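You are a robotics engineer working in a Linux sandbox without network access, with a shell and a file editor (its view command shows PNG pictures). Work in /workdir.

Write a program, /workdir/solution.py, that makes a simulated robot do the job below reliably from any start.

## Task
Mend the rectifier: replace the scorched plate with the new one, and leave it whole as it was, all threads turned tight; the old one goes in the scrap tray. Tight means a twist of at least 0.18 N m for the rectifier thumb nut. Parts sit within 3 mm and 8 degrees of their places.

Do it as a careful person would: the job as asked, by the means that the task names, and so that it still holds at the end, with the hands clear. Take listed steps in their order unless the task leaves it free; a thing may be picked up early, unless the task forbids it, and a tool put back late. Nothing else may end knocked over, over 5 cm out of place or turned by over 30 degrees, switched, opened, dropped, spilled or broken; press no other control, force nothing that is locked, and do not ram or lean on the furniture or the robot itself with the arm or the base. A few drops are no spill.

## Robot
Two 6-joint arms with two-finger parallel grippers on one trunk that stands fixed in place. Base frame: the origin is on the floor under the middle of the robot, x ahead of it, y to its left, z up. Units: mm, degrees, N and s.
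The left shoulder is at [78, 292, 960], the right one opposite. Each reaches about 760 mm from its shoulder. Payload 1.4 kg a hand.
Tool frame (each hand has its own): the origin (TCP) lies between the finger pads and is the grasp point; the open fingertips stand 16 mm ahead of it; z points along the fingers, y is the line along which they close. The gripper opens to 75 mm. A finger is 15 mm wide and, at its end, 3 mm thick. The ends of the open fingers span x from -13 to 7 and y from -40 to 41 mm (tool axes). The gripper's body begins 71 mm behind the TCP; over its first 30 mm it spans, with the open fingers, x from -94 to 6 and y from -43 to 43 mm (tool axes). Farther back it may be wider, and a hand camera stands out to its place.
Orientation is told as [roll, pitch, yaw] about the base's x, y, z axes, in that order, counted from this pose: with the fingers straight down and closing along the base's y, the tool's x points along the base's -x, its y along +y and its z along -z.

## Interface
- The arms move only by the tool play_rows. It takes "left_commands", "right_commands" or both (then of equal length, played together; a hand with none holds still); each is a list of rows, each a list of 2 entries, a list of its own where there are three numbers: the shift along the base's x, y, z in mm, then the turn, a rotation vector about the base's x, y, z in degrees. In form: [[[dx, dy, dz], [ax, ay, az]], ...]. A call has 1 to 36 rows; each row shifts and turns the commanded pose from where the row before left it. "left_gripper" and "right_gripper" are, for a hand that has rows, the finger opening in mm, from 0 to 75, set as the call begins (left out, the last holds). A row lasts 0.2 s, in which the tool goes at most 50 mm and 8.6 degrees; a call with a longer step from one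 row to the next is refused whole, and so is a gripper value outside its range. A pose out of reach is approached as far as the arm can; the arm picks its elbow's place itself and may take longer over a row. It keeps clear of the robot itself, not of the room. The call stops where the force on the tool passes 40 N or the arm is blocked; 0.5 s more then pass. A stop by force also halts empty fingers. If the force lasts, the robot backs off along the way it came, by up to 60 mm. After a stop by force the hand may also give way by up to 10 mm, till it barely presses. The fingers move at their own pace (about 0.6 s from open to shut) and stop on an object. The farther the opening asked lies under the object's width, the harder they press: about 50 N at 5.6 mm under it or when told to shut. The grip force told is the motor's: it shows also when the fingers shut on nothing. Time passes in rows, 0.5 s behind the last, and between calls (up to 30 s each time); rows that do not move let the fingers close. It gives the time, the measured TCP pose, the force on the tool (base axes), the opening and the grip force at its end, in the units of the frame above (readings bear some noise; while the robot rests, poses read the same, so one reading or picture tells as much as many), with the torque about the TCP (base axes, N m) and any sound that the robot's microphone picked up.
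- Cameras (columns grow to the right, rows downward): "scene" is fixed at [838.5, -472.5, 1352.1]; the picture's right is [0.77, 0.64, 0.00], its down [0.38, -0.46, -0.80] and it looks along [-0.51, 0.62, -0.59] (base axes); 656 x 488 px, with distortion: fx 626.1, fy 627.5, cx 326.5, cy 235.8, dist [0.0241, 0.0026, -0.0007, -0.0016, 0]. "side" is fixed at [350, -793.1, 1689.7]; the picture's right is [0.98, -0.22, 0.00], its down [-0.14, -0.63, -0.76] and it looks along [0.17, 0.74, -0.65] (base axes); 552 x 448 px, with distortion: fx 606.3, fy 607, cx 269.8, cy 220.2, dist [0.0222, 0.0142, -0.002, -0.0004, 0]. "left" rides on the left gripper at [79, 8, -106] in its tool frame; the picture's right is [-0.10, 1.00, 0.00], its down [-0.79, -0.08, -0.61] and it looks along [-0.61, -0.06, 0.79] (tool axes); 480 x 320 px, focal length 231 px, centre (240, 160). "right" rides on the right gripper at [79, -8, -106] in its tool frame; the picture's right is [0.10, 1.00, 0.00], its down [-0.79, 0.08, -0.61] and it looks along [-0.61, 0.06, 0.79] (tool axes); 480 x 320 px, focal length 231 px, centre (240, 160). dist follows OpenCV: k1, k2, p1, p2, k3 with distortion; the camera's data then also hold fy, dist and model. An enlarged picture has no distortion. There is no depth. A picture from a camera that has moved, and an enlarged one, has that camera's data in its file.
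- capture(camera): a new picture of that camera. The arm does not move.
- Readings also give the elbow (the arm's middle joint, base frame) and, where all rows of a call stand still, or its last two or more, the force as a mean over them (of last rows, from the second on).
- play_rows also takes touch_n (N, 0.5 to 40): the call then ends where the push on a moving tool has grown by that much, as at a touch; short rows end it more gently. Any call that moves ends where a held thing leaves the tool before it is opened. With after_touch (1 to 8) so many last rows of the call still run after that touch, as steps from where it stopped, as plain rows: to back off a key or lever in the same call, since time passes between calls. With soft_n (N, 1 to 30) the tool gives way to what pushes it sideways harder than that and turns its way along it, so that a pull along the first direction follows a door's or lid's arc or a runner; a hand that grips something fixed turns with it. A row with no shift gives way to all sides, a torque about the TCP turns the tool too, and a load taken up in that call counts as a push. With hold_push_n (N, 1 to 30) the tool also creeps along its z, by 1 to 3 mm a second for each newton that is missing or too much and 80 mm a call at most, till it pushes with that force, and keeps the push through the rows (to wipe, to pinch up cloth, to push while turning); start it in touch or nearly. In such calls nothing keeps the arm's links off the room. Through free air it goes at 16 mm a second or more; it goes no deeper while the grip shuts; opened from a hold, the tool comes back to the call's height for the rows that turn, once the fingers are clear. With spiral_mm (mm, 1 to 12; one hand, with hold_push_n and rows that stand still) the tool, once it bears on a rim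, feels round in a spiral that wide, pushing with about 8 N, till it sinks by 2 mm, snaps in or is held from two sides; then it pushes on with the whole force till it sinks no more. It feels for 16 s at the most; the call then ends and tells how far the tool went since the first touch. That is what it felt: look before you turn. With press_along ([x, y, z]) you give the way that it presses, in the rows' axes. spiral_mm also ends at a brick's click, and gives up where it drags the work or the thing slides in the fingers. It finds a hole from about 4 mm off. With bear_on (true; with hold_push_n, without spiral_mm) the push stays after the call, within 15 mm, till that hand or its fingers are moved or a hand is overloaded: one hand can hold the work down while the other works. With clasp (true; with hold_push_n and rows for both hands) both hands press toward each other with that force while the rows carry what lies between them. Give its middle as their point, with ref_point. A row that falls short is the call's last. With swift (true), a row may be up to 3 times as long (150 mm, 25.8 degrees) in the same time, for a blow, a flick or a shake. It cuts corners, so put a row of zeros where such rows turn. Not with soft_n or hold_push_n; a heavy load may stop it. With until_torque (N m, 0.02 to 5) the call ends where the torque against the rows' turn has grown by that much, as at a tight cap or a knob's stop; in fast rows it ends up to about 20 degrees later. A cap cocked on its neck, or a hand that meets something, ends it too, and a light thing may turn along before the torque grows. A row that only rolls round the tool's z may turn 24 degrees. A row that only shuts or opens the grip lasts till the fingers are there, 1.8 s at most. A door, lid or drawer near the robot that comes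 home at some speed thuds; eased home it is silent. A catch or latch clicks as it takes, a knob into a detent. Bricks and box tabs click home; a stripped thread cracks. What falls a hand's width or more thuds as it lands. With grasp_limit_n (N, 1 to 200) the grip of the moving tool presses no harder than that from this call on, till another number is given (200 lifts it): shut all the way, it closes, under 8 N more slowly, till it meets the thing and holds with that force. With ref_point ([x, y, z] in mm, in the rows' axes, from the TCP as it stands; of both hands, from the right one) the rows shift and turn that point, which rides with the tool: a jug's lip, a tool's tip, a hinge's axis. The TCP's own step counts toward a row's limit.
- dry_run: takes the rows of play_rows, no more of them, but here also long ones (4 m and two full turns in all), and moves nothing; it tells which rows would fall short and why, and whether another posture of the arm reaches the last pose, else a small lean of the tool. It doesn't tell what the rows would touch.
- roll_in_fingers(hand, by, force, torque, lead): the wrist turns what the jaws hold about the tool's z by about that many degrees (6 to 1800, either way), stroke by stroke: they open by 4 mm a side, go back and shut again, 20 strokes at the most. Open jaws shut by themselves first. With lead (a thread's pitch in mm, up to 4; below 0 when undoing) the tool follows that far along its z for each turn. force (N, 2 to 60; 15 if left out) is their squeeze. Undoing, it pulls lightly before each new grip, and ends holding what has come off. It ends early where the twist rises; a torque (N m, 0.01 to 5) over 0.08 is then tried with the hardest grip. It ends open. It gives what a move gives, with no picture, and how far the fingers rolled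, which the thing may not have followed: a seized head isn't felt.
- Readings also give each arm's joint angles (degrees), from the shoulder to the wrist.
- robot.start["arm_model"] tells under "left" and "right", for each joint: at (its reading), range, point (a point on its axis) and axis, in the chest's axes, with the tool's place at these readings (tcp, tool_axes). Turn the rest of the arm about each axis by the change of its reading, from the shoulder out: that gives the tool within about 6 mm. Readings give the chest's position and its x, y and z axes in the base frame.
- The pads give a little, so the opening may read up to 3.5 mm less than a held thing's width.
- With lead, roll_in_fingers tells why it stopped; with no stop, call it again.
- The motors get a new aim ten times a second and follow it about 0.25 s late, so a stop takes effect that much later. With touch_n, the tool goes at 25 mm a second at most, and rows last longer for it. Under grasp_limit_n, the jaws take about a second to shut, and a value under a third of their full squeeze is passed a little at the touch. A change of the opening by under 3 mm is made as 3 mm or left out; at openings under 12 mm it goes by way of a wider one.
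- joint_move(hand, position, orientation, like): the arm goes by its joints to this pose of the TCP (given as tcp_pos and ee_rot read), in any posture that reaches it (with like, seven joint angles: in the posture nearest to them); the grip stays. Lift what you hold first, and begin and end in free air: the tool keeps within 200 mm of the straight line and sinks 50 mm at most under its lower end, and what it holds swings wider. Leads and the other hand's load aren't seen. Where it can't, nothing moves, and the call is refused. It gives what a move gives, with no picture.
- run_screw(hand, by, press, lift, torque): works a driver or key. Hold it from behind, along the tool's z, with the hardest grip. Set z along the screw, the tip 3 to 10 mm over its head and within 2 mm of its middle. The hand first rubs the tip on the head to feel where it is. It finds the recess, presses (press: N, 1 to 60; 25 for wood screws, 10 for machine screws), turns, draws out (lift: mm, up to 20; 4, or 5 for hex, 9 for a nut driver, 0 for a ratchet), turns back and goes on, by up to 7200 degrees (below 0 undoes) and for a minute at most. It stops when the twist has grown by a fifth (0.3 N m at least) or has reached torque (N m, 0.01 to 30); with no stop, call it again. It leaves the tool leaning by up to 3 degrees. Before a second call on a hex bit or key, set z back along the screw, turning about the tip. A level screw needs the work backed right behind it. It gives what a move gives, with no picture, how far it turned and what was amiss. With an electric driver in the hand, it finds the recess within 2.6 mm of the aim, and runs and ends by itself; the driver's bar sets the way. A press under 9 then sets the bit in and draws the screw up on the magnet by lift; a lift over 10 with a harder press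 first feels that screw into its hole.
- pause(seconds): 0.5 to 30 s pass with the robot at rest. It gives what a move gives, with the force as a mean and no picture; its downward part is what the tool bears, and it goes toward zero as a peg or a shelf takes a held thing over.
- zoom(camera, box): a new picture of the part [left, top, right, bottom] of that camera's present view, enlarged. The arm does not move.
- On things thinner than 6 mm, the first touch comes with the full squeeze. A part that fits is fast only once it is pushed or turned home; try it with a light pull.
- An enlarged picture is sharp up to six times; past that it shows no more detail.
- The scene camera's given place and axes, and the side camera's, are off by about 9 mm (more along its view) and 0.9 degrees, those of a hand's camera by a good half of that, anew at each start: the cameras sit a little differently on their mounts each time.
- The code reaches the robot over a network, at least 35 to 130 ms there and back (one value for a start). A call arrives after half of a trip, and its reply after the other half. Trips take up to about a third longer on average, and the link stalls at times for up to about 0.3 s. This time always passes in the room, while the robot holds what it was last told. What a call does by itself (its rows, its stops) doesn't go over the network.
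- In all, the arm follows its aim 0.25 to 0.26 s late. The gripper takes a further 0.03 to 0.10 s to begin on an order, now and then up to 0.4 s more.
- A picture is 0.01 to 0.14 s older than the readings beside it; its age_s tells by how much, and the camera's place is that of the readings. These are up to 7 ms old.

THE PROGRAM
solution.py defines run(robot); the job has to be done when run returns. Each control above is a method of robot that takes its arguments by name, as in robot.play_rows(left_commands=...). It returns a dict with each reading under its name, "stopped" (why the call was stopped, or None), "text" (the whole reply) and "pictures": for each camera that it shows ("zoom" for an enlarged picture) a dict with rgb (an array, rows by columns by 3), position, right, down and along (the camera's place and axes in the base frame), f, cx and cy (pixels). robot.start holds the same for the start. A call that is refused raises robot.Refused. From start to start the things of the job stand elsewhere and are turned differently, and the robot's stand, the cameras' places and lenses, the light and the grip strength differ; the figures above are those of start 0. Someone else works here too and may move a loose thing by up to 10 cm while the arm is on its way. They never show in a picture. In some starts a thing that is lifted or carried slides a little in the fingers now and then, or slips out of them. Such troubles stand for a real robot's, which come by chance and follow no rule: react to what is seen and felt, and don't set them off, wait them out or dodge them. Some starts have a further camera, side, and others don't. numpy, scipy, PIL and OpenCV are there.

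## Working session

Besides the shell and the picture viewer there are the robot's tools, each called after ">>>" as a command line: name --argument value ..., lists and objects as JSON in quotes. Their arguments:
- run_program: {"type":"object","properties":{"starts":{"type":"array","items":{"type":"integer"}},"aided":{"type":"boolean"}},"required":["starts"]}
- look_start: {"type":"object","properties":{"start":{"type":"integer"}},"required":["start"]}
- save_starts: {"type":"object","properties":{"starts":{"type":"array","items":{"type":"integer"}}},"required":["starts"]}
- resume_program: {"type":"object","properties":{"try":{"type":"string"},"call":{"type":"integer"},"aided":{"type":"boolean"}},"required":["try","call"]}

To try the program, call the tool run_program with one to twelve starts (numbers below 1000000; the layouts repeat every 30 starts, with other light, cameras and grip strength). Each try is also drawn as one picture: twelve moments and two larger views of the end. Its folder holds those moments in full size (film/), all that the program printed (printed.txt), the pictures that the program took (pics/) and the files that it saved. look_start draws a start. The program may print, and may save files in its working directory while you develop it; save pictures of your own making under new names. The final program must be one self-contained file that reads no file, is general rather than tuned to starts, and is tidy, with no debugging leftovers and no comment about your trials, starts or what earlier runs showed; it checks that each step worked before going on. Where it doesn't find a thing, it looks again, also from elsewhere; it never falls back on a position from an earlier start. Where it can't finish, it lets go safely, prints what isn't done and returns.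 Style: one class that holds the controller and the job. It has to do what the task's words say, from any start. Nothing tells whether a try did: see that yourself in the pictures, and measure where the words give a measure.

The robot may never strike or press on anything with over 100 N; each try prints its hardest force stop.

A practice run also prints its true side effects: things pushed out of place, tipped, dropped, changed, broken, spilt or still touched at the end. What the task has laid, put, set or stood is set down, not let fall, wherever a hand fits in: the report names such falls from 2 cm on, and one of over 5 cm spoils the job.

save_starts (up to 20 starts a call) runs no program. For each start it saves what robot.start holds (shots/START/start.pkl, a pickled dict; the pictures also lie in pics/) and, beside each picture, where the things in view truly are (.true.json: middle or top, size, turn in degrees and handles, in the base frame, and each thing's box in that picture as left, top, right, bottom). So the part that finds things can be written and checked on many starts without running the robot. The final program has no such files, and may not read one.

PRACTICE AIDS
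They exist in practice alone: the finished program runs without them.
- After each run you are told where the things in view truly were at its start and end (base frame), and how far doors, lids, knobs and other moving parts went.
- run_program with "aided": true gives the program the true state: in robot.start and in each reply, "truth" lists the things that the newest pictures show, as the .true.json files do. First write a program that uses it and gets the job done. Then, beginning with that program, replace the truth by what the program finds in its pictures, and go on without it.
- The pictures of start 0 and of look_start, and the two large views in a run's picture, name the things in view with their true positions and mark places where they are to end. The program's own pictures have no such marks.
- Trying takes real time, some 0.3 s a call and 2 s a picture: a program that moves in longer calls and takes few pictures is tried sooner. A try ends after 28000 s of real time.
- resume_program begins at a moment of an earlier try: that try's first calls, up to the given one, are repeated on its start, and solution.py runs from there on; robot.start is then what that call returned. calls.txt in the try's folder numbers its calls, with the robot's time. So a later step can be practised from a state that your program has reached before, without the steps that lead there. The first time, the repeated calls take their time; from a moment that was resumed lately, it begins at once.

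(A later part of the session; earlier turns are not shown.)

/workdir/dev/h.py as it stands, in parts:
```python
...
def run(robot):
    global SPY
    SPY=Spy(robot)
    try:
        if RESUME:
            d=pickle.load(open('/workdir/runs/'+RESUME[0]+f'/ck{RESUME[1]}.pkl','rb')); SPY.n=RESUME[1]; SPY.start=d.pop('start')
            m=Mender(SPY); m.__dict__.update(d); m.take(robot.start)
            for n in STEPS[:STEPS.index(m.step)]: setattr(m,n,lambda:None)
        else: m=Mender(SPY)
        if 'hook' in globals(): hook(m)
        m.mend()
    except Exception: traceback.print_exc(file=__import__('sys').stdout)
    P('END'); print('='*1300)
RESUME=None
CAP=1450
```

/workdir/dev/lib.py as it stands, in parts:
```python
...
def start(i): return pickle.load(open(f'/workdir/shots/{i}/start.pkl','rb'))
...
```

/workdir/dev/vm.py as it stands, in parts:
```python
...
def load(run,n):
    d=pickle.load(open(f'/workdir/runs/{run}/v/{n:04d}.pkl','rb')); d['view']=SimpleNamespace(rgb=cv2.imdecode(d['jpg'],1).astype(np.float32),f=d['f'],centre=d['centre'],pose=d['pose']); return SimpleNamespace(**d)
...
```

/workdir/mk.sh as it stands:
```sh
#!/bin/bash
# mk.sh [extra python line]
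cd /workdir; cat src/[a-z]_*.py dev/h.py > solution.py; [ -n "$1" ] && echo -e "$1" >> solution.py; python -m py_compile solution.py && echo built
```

View /workdir/tmp/m.png

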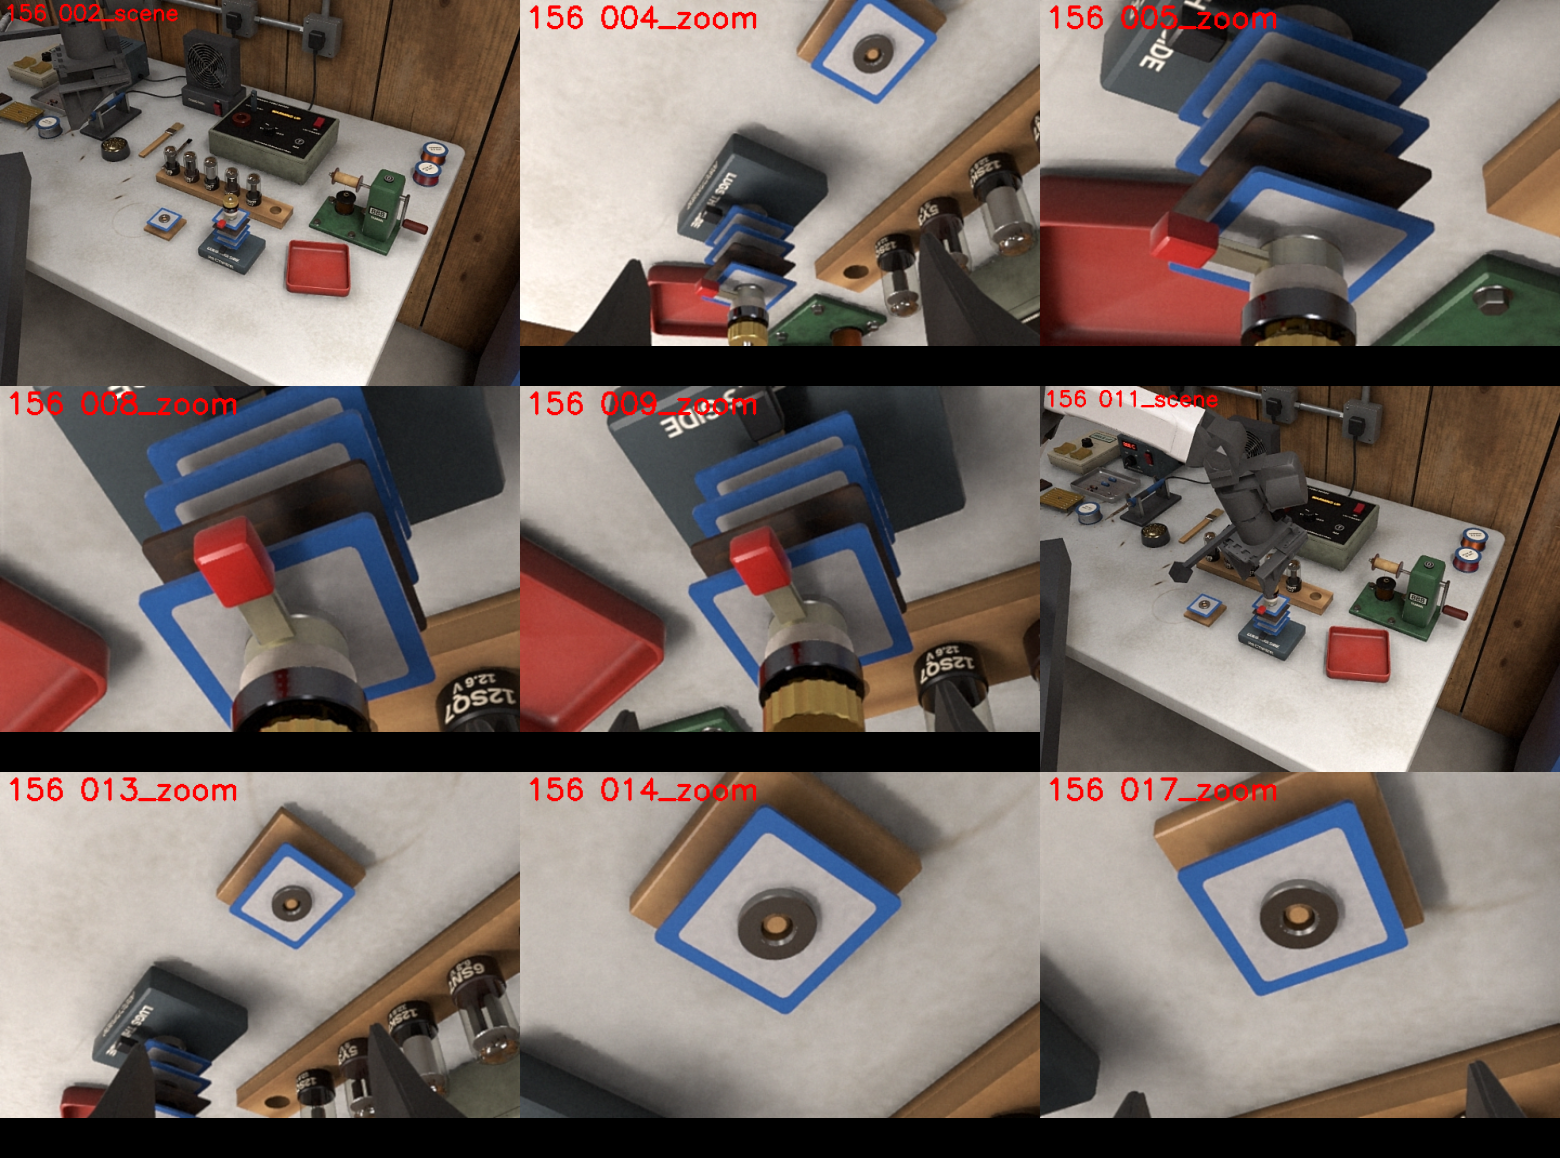

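View /workdir/runs/033_start172/film.png

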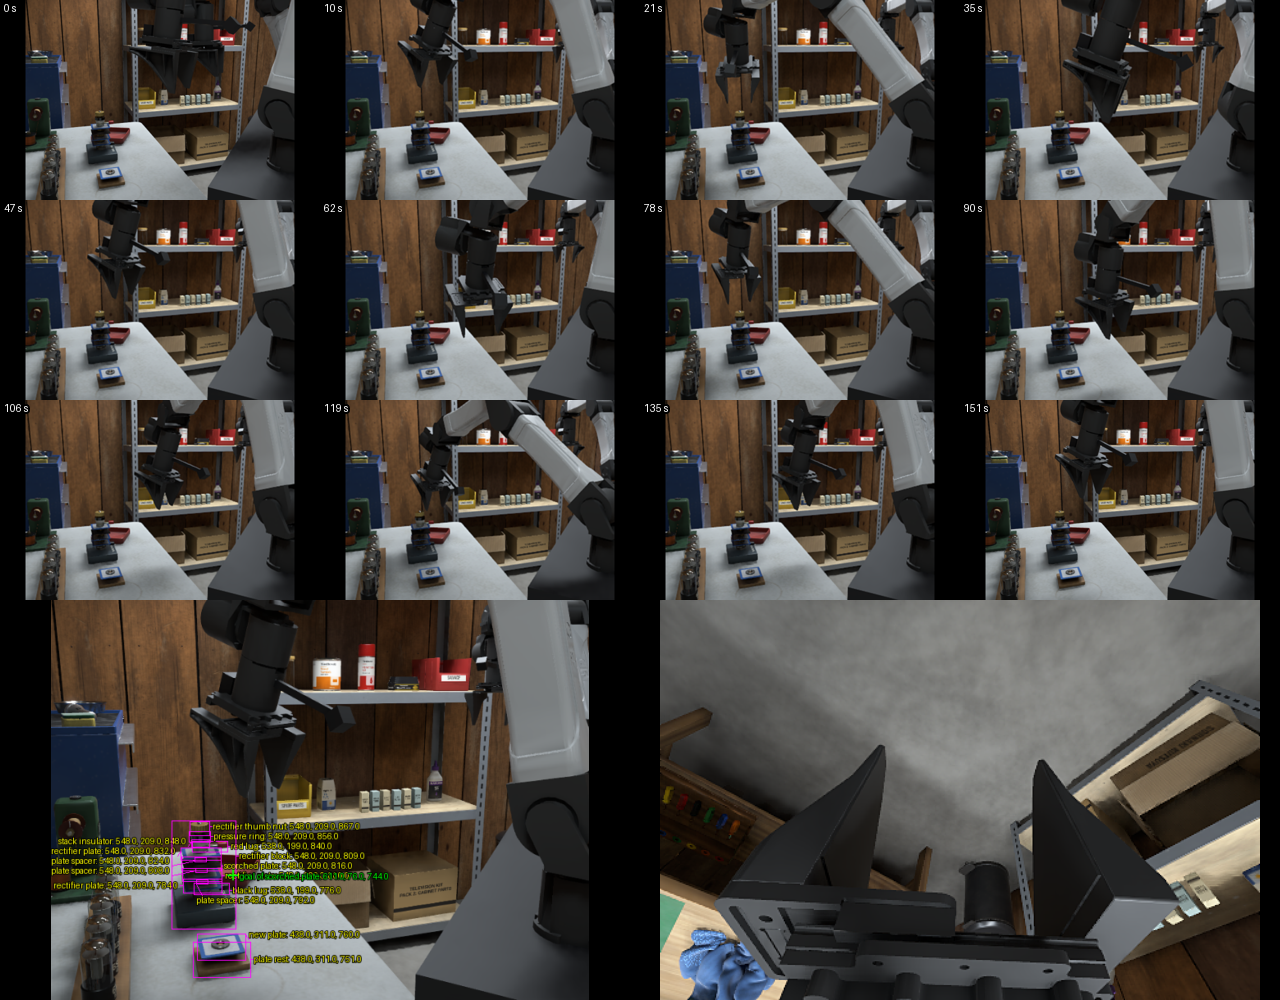

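```bash
cd /workdir && awk '{printf "%s:%s:%s ", $1,$2,substr($4,1,4)}' runs/033_start172/calls.txt; echo; ls runs/033_start172/pics | grep png | tr '\n' ' '; for f in runs/033_start172/pics/0[3-9]*_zoom.json; do python -c "
import json,sys; d=json.load(open('$f')); print('$f'[-13:-5],d['position'],d['along'])"; done; ls runs/033_start172/film
```

```text
1:4.2:play 2:4.3:capt 3:8.7:play 4:8.8:zoom 5:10.2:zoom 6:14.7:play 7:14.7:zoom 8:15.7:zoom 9:21.4:play 10:21.4:zoom 11:22.9:zoom 12:24.6:capt 13:28.6:play 14:28.7:zoom 15:35.1:play 16:35.2:zoom 17:37.2:capt 18:40.6:play 19:40.7:zoom 20:45.2:play 21:45.3:zoom 22:47.4:zoom 23:51.8:play 24:51.9:zoom 25:53.9:zoom 26:57.4:play 27:57.5:zoom 28:62.3:play 29:62.4:zoom 30:64.8:play 31:64.8:zoom 32:67.1:play 33:67.2:zoom 34:71.0:play 35:72.0:play 36:72.1:zoom 37:73.2:play 38:73.2:zoom 39:77.8:play 40:77.9:zoom 41:83.0:play 42:83.1:zoom 43:84.8:zoom 44:90.0:play 45:92.0:play 46:92.1:zoom 47:93.2:zoom 48:94.2:zoom 49:99.9:play 50:103.4:play 51:103.5:zoom 52:104.6:zoom 53:105.7:zoom 54:106.8:zoom 55:107.8:zoom 56:108.9:zoom 57:112.9:play 58:113.0:zoom 59:118.5:play 60:118.6:zoom 61:119.1:zoom 62:124.0:play 63:127.2:play 64:127.3:zoom 65:132.0:play 66:135.2:play 67:135.3:zoom 68:139.8:play 69:140.7:join 70:140.8:zoom 71:141.2:zoom 72:145.6:play 73:148.1:play 74:151.1:play 
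000_left.png 000_right.png 000_scene.png 000_side.png 002_scene.png 004_zoom.png 005_zoom.png 008_zoom.png 009_zoom.png 013_zoom.png 014_zoom.png 015_scene.png 017_zoom.png 020_zoom.png 021_side.png 024_zoom.png 026_zoom.png 027_zoom.png 030_zoom.png 031_zoom.png 034_zoom.png 037_zoom.png 039_zoom.png 041_zoom.png 045_zoom.png 047_zoom.png 050_zoom.png 053_zoom.png 054_zoom.png 058_zoom.png 059_zoom.png 060_zoom.png 064_zoom.png 065_zoom.png 066_zoom.png 068_zoom.png 069_zoom.png 070_zoom.png 073_zoom.png 075_zoom.png 076_zoom.png 081_zoom.png 085_zoom.png 088_zoom.png 089_zoom.png 030_zoom [489.3, 327.6, 998.8] [0.3815, -0.7228, -0.5762]
031_zoom [488.7, 328.0, 997.3] [0.377, -0.7226, -0.5794]
034_zoom [459.2, 286.4, 987.1] [0.6023, -0.5053, -0.618]
037_zoom [245.5, 378.5, 961.0] [0.4862, -0.6575, -0.5755]
039_zoom [309.7, 323.1, 965.9] [0.4801, -0.6437, -0.5959]
041_zoom [377.9, 263.4, 970.4] [0.4858, -0.637, -0.5985]
045_zoom [344.4, 306.2, 839.6] [0.4821, -0.6421, -0.596]
047_zoom [344.4, 306.1, 839.6] [0.4823, -0.6422, -0.5957]
050_zoom [466.7, 281.8, 988.6] [0.6263, -0.4986, -0.5993]
053_zoom [462.2, 154.9, 991.3] [0.6688, 0.4139, -0.6174]
054_zoom [462.2, 154.8, 991.1] [0.6685, 0.414, -0.6178]
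058_zoom [319.9, 261.6, 998.2] [0.75, -0.2018, -0.6299]
059_zoom [320.0, 261.6, 998.3] [0.7503, -0.2018, -0.6296]
060_zoom [320.1, 261.6, 998.4] [0.7505, -0.2018, -0.6293]
064_zoom [311.8, 139.7, 1002.9] [0.7845, -0.1878, -0.591]
065_zoom [312.0, 139.5, 1000.5] [0.781, -0.1858, -0.5962]
066_zoom [310.3, 140.6, 1001.6] [0.7737, -0.182, -0.6068]
068_zoom [311.8, 139.8, 1003.0] [0.778, -0.1849, -0.6006]
069_zoom [311.8, 139.8, 1003.0] [0.7781, -0.1849, -0.6004]
070_zoom [311.9, 139.7, 1003.0] [0.7782, -0.185, -0.6003]
073_zoom [320.7, 256.8, 998.3] [0.7649, -0.193, -0.6147]
075_zoom [470.0, 153.6, 903.1] [0.7109, -0.3394, -0.616]
076_zoom [471.4, 153.3, 903.3] [0.7169, -0.3414, -0.6078]
081_zoom [312.9, 139.2, 995.8] [0.7382, -0.1768, -0.6511]
085_zoom [305.9, 142.7, 984.6] [0.715, -0.1614, -0.6802]
088_zoom [465.5, 149.4, 887.7] [0.6749, -0.3334, -0.6583]
089_zoom [467.2, 148.7, 889.1] [0.6823, -0.3362, -0.6492]
00_0s.png
01_10s.png
02_21s.png
03_35s.png
04_47s.png
05_62s.png
06_78s.png
07_90s.png
08_106s.png
09_119s.png
10_135s.png
11_151s.png
```

View /workdir/runs/033_start163/film.png

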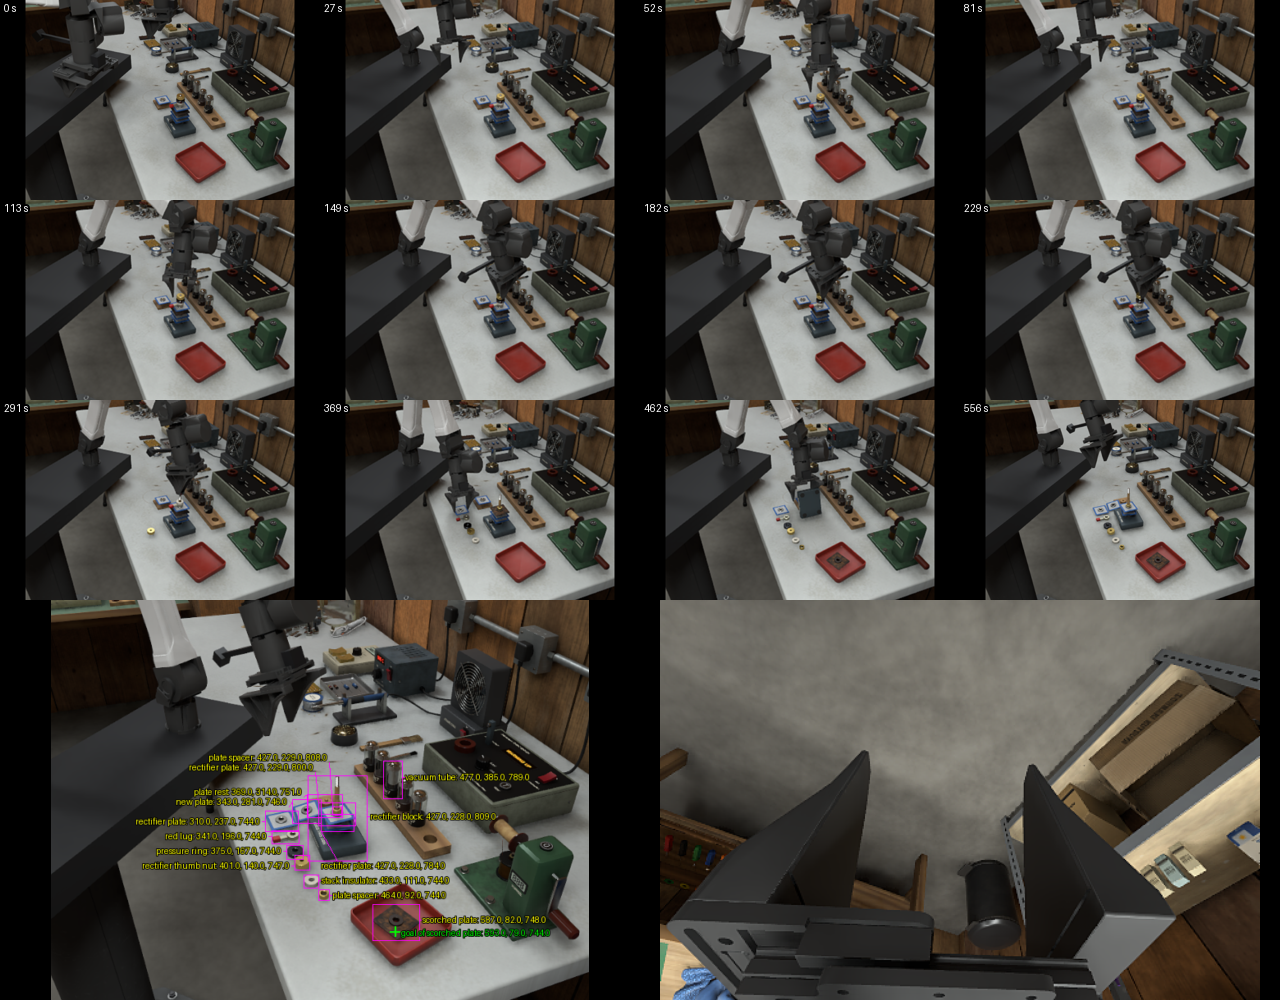

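```bash
cd /workdir && awk 'NR>165{printf "%s:%s:%s ", $1,$2,substr($4,1,4)}' runs/033_start163/calls.txt; echo; for f in $(ls runs/033_start163/pics/*_zoom.json | tail -32); do python -c "
import json,sys; d=json.load(open('$f')); print('$f'[-13:-5],d['position'],d['along'])"; done; ls runs/033_start163/film
```

```text
166:395.5:play 167:395.5:zoom 168:399.7:play 169:399.7:zoom 170:406.4:play 171:406.5:zoom 172:408.7:play 173:410.2:play 174:414.0:play 175:418.7:play 176:418.8:zoom 177:419.2:zoom 178:422.5:play 179:423.4:play 180:425.9:play 181:426.0:zoom 182:426.5:zoom 183:430.4:play 184:430.4:zoom 185:435.8:play 186:435.8:zoom 187:436.8:zoom 188:443.1:play 189:443.1:zoom 190:448.4:play 191:454.3:play 192:454.4:zoom 193:457.4:play 194:457.5:zoom 195:459.6:play 196:461.7:play 197:463.9:play 198:465.4:play 199:466.9:play 200:469.5:play 201:470.4:play 202:472.9:play 203:473.0:zoom 204:478.4:play 205:478.5:zoom 206:479.8:zoom 207:481.4:capt 208:485.1:play 209:485.2:zoom 210:486.9:zoom 211:490.7:play 212:490.7:zoom 213:491.5:zoom 214:498.1:play 215:498.1:zoom 216:499.8:zoom 217:504.4:play 218:504.4:zoom 219:508.8:play 220:508.8:zoom 221:515.0:play 222:515.0:zoom 223:515.9:zoom 224:523.6:play 225:523.6:zoom 226:528.3:play 227:528.4:zoom 228:532.8:play 229:532.9:zoom 230:539.4:play 231:539.5:zoom 232:540.4:zoom 233:547.5:play 234:547.6:zoom 235:552.1:play 236:552.2:zoom 237:556.2:play 
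204_zoom [403.8, 292.2, 983.2] [0.5265, -0.5934, -0.6088]
206_zoom [405.8, 293.5, 920.3] [0.5226, -0.6013, -0.6044]
212_zoom [456.5, 149.5, 878.7] [0.7757, -0.3797, -0.504]
213_zoom [456.5, 149.4, 878.7] [0.7758, -0.3798, -0.5039]
217_zoom [459.5, 146.8, 885.3] [0.7997, -0.3722, -0.4712]
218_zoom [458.2, 147.3, 884.1] [0.7965, -0.3704, -0.4778]
220_zoom [407.4, 293.1, 988.4] [0.5292, -0.5959, -0.604]
222_zoom [407.4, 293.6, 988.1] [0.5254, -0.5993, -0.604]
223_zoom [407.4, 293.7, 988.1] [0.5255, -0.5992, -0.604]
226_zoom [356.4, 119.7, 994.8] [0.7569, -0.2023, -0.6214]
229_zoom [291.5, 393.9, 870.4] [0.4978, -0.6242, -0.6022]
231_zoom [300.2, 398.0, 867.1] [0.4671, -0.6592, -0.5893]
241_zoom [404.2, 294.0, 987.5] [0.5216, -0.6017, -0.6049]
243_zoom [405.4, 293.9, 989.1] [0.5263, -0.6005, -0.602]
244_zoom [405.5, 293.9, 989.1] [0.5264, -0.6005, -0.6019]
247_zoom [234.8, 280.4, 1033.5] [0.7709, -0.1745, -0.6126]
248_zoom [234.8, 280.4, 1033.5] [0.7708, -0.1744, -0.6128]
250_zoom [353.6, 315.2, 988.5] [0.5227, -0.5966, -0.609]
251_zoom [353.6, 315.2, 988.5] [0.5227, -0.5966, -0.609]
253_zoom [191.0, 282.7, 994.8] [0.7608, -0.194, -0.6192]
254_zoom [191.0, 282.6, 994.7] [0.7607, -0.194, -0.6194]
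256_zoom [215.9, 294.7, 878.7] [0.7654, -0.0926, -0.6368]
259_zoom [356.2, 314.9, 986.5] [0.5175, -0.6047, -0.6054]
261_zoom [355.7, 315.4, 987.7] [0.5149, -0.6064, -0.6059]
262_zoom [355.7, 315.5, 987.7] [0.5151, -0.6062, -0.6059]
264_zoom [169.9, 285.9, 1027.7] [0.4998, -0.1469, -0.8537]
266_zoom [214.1, 294.7, 879.6] [0.7648, -0.098, -0.6367]
268_zoom [354.4, 314.0, 986.1] [0.5151, -0.6063, -0.606]
271_zoom [356.1, 314.8, 986.2] [0.511, -0.6073, -0.6083]
272_zoom [356.1, 314.8, 986.2] [0.5112, -0.6073, -0.6082]
274_zoom [170.3, 285.9, 1028.1] [0.5012, -0.1445, -0.8532]
276_zoom [214.7, 295.1, 879.5] [0.7662, -0.0951, -0.6354]
00_0s.png
01_27s.png
02_52s.png
03_81s.png
04_113s.png
05_149s.png
06_182s.png
07_229s.png
08_291s.png
09_369s.png
10_462s.png
11_556s.png
```

```bash
cd /workdir && cat > solution.py <<'E'
def show(r):
    print({k: r.get(k) for k in ('clock','left_tcp_pos','left_ee_rot','left_joint angles','left_contact_force','left_wrist_torque','left_elbow','stopped')})
def run(robot):
    print(robot.start['text'][:1500])
    for k in range(6):
        show(robot.pause(seconds=0.5))
    show(robot.play_rows(left_commands=[[[0,0,5],[0,0,0]]]*4))
    for k in range(3):
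        show(robot.pause(seconds=1))
    robot.capture(camera='side'); robot.capture(camera='scene')
E
```

```text
(no output)
```

>>> resume_program --try "033_start172" --call 44 --aided true

```text
start 172: the program ran to its end; ended at 103 s after 12 calls; force stops 0; side effects: none; picture: runs/034_start172/film.png
truly, at the start (base frame, mm): black lug middle [538.0, 199.0, 776.0], turned -45.0 degrees; rectifier plate middle [548.0, 209.0, 784.0], turned -45.0 degrees; plate spacer middle [548.0, 209.0, 792.0], turned -45.0 degrees; rectifier plate middle [548.0, 209.0, 800.0], turned -45.0 degrees; plate spacer middle [548.0, 209.0, 808.0], turned -45.0 degrees; new plate middle [438.0, 311.0, 760.0], turned -45.0 degrees; plate spacer middle [548.0, 209.0, 824.0], turned -45.0 degrees; rectifier plate middle [548.0, 209.0, 832.0], turned -45.0 degrees; red lug middle [538.0, 199.0, 840.0], turned -45.0 degrees; stack insulator middle [548.0, 209.0, 848.0], turned -45.0 degrees; pressure ring middle [548.0, 209.0, 856.0], turned -45.0 degrees; rectifier thumb nut middle [548.0, 209.0, 867.0], turned -45.0 degrees; scorched plate middle [548.0, 209.0, 816.0], turned -45.0 degrees; scrap top [611.0, 76.0, 744.0], turned -70.0 degrees; plate rest middle [438.0, 311.0, 751.0], turned -45.0 degrees; vacuum tube middle [477.0, 456.0, 785.0], turned -45.0 degrees
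truly, at the end (base frame, mm): black lug middle [538.0, 199.0, 776.0], turned -45.0 degrees; rectifier plate middle [548.0, 209.0, 784.0], turned -45.0 degrees; plate spacer middle [548.0, 209.0, 792.0], turned -45.0 degrees; rectifier plate middle [548.0, 209.0, 800.0], turned -45.0 degrees; plate spacer middle [548.0, 209.0, 808.0], turned -45.0 degrees; new plate middle [438.0, 311.0, 760.0], turned -45.0 degrees; plate spacer middle [548.0, 209.0, 824.0], turned -45.0 degrees; rectifier plate middle [548.0, 209.0, 832.0], turned -45.0 degrees; red lug middle [538.0, 199.0, 840.0], turned -45.0 degrees; stack insulator middle [548.0, 209.0, 848.0], turned -45.0 degrees; pressure ring middle [548.0, 209.0, 856.0], turned -45.0 degrees; rectifier thumb nut middle [548.0, 209.0, 867.0], turned -45.0 degrees; scorched plate middle [548.0, 209.0, 816.0], turned -45.0 degrees; scrap top [611.0, 76.0, 744.0], turned -70.0 degrees; plate rest middle [438.0, 311.0, 751.0], turned -45.0 degrees; rectifier block middle [548.0, 209.0, 809.0], turned -45.0 degrees
100.1, 48.7, 87.9, 1.4], 'left_contact_force': [-1.2, 0.3, -1.3], 'left_wrist_torque': [0.03, -0.05, 0.01], 'left_elbow': [159.1, 284.0, 1211.0], 'stopped': None}
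{'clock': 93.2, 'left_tcp_pos': [412.5, 236.0, 906.7], 'left_ee_rot': [-2.4, -13.4, -7.7], 'left_joint angles': [9.1, 17.7, 0.0, 100.1, 48.7, 87.9, 1.4], 'left_contact_force': [-1.9, 1.3, -0.9], 'left_wrist_torque': [-0.02, -0.02, -0.01], 'left_elbow': [159.1, 284.0, 1211.0], 'stopped': None}
{'clock': 94.3, 'left_tcp_pos': [412.6, 236.0, 906.7], 'left_ee_rot': [-2.4, -13.5, -7.7], 'left_joint angles': [9.1, 17.7, 0.0, 100.0, 48.7, 87.9, 1.4], 'left_contact_force': [-1.7, 0.5, -1.7], 'left_wrist_torque': [0.01, 0.0, 0.01], 'left_elbow': [159.1, 284.0, 1211.0], 'stopped': None}
{'clock': 95.4, 'left_tcp_pos': [412.7, 236.0, 906.8], 'left_ee_rot': [-2.4, -13.5, -7.7], 'left_joint angles': [9.1, 17.7, 0.0, 100.0, 48.7, 87.9, 1.4], 'left_contact_force': [-0.8, -0.2, -0.9], 'left_wrist_torque': [-0.03, 0.0, -0.02], 'left_elbow': [159.1, 284.0, 1211.0], 'stopped': None}
{'clock': 96.5, 'left_tcp_pos': [412.8, 236.0, 906.9], 'left_ee_rot': [-2.4, -13.5, -7.7], 'left_joint angles': [9.1, 17.7, 0.0, 100.0, 48.7, 87.9, 1.4], 'left_contact_force': [-1.3, -0.8, -1.1], 'left_wrist_torque': [0.01, -0.06, 0.0], 'left_elbow': [159.1, 284.0, 1211.0], 'stopped': None}
{'clock': 97.9, 'left_tcp_pos': [413.4, 236.1, 921.4], 'left_ee_rot': [-2.4, -12.9, -7.7], 'left_joint angles': [9.1, 17.7, 0.0, 96.6, 52.7, 87.9, 1.4], 'left_contact_force': [-0.8, 0.4, -0.9], 'left_wrist_torque': [-0.01, -0.01, -0.02], 'left_elbow': [159.1, 284.0, 1211.0], 'stopped': None}
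{'clock': 99.5, 'left_tcp_pos': [412.6, 236.5, 921.5], 'left_ee_rot': [-2.4, -12.7, -7.7], 'left_joint angles': [9.1, 17.7, 0.0, 96.6, 53.0, 87.9, 1.4], 'left_contact_force': [-0.6, 0.6, -1.9], 'left_wrist_torque': [0.02, -0.02, 0.0], 'left_elbow': [159.1, 284.0, 1211.0], 'stopped': None}
{'clock': 101.1, 'left_tcp_pos': [412.8, 236.5, 921.7], 'left_ee_rot': [-2.4, -12.7, -7.7], 'left_joint angles': [9.1, 17.7, 0.0, 96.5, 53.0, 87.9, 1.4], 'left_contact_force': [-0.1, -0.2, -0.9], 'left_wrist_torque': [0.01, -0.05, 0.01], 'left_elbow': [159.1, 284.1, 1211.9], 'stopped': None}
{'clock': 102.7, 'left_tcp_pos': [412.9, 236.5, 921.9], 'left_ee_rot': [-2.4, -12.7, -7.7], 'left_joint angles': [9.1, 17.7, 0.0, 96.5, 53.0, 87.9, 1.4], 'left_contact_force': [-0.2, 0.4, -1.4], 'left_wrist_torque': [0.0, -0.02, -0.02], 'left_elbow': [159.1, 284.1, 1211.9], 'stopped': None}
```

```bash
cd /workdir; cp tmp/final_v6.py solution.py; cut -c1-330 runs/034_start172/printed.txt | head -40
```

```text
clock: 90.0
left_tcp_pos: [409.8, 236.5, 904.1]
left_ee_rot: [-2.4, -12.9, -7.7]
left_contact_force: [-2.3, 1.1, -1.7]
left_wrist_torque: [-0.01, -0.04, -0.01]
left_finger_gap: 60.1
left_gripper_force: 0.0
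left_joint angles: [9.1, 17.7, 0.0, 100.6, 48.7, 87.9, 1.4]
left_elbow: [159.1, 284.0, 1211.0]
right_tcp_pos: [288.6, -576.3, 984.3]
right_ee_rot: [-0.2, 0.3, -102.8]
right_contact_force: [-0.6, 0.2, -0.5]
right_wrist_torque: [-0.01, -0.02, 0.01]
right_finger_gap: 75.0
right_gripper_force: 0.1
right_joint angles: [-55.6, 26.5, 0.0, 70.9, 82.9, 89.9, 47.2]
right_elbow: [137.9, -414.1, 1195.9]
left joints allow a turn about the tool's z of: [120.0, -120.0]
chest position: [0.0, -0.0, 960.0]
chest axes: [[1.0, 0.0, 0.0], [0.0, 1.0, 0.0], [0.0, 0.0, 1.0]]
stops so far: 1
stopped in row 13 (left hand): the arm was blocked; the commanded pose is now the measured one
{'clock': 91.0, 'left_tcp_pos': [409.9, 236.5, 904.5], 'left_ee_rot': [-2.4, -12.9, -7.7], 'left_joint angles': [9.1, 17.7, 0.0, 100.5, 48.8, 87.9, 1.4], 'left_contact_force': [-1.6, -0.5, -0.8], 'left_wrist_torque': [0.0, -0.04, -0.01], 'left_elbow': [159.1, 284.0, 1211.0], 'stopped': None}
{'clock': 92.1, 'left_tcp_pos': [412.4, 236.0, 906.6], 'left_ee_rot': [-2.4, -13.4, -7.7], 'left_joint angles': [9.1, 17.7, 0.0, 100.1, 48.7, 87.9, 1.4], 'left_contact_force': [-1.2, 0.3, -1.3], 'left_wrist_torque': [0.03, -0.05, 0.01], 'left_elbow': [159.1, 284.0, 1211.0], 'stopped': None}
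{'clock': 93.2, 'left_tcp_pos': [412.5, 236.0, 906.7], 'left_ee_rot': [-2.4, -13.4, -7.7], 'left_joint angles': [9.1, 17.7, 0.0, 100.1, 48.7, 87.9, 1.4], 'left_contact_force': [-1.9, 1.3, -0.9], 'left_wrist_torque': [-0.02, -0.02, -0.01], 'left_elbow': [159.1, 284.0, 1211.0], 'stopped': None}
{'clock': 94.3, 'left_tcp_pos': [412.6, 236.0, 906.7], 'left_ee_rot': [-2.4, -13.5, -7.7], 'left_joint angles': [9.1, 17.7, 0.0, 100.0, 48.7, 87.9, 1.4], 'left_contact_force': [-1.7, 0.5, -1.7], 'left_wrist_torque': [0.01, 0.0, 0.01], 'left_elbow': [159.1, 284.0, 1211.0], 'stopped': None}
{'clock': 95.4, 'left_tcp_pos': [412.7, 236.0, 906.8], 'left_ee_rot': [-2.4, -13.5, -7.7], 'left_joint angles': [9.1, 17.7, 0.0, 100.0, 48.7, 87.9, 1.4], 'left_contact_force': [-0.8, -0.2, -0.9], 'left_wrist_torque': [-0.03, 0.0, -0.02], 'left_elbow': [159.1, 284.0, 1211.0], 'stopped': None}
{'clock': 96.5, 'left_tcp_pos': [412.8, 236.0, 906.9], 'left_ee_rot': [-2.4, -13.5, -7.7], 'left_joint angles': [9.1, 17.7, 0.0, 100.0, 48.7, 87.9, 1.4], 'left_contact_force': [-1.3, -0.8, -1.1], 'left_wrist_torque': [0.01, -0.06, 0.0], 'left_elbow': [159.1, 284.0, 1211.0], 'stopped': None}
{'clock': 97.9, 'left_tcp_pos': [413.4, 236.1, 921.4], 'left_ee_rot': [-2.4, -12.9, -7.7], 'left_joint angles': [9.1, 17.7, 0.0, 96.6, 52.7, 87.9, 1.4], 'left_contact_force': [-0.8, 0.4, -0.9], 'left_wrist_torque': [-0.01, -0.01, -0.02], 'left_elbow': [159.1, 284.0, 1211.0], 'stopped': None}
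{'clock': 99.5, 'left_tcp_pos': [412.6, 236.5, 921.5], 'left_ee_rot': [-2.4, -12.7, -7.7], 'left_joint angles': [9.1, 17.7, 0.0, 96.6, 53.0, 87.9, 1.4], 'left_contact_force': [-0.6, 0.6, -1.9], 'left_wrist_torque': [0.02, -0.02, 0.0], 'left_elbow': [159.1, 284.0, 1211.0], 'stopped': None}
{'clock': 101.1, 'left_tcp_pos': [412.8, 236.5, 921.7], 'left_ee_rot': [-2.4, -12.7, -7.7], 'left_joint angles': [9.1, 17.7, 0.0, 96.5, 53.0, 87.9, 1.4], 'left_contact_force': [-0.1, -0.2, -0.9], 'left_wrist_torque': [0.01, -0.05, 0.01], 'left_elbow': [159.1, 284.1, 1211.9], 'stopped': None}
{'clock': 102.7, 'left_tcp_pos': [412.9, 236.5, 921.9], 'left_ee_rot': [-2.4, -12.7, -7.7], 'left_joint angles': [9.1, 17.7, 0.0, 96.5, 53.0, 87.9, 1.4], 'left_contact_force': [-0.2, 0.4, -1.4], 'left_wrist_torque': [0.0, -0.02, -0.02], 'left_elbow': [159.1, 284.1, 1211.9], 'stopped': None}
```

```bash
cd /workdir && sed -i "s/print('='\*1300)/print('='*1300 if PAD else '')/; s/^RESUME=None/RESUME=None; PAD=False/" dev/h.py && ./mk.sh "CAP=490"
```

```text
built
```

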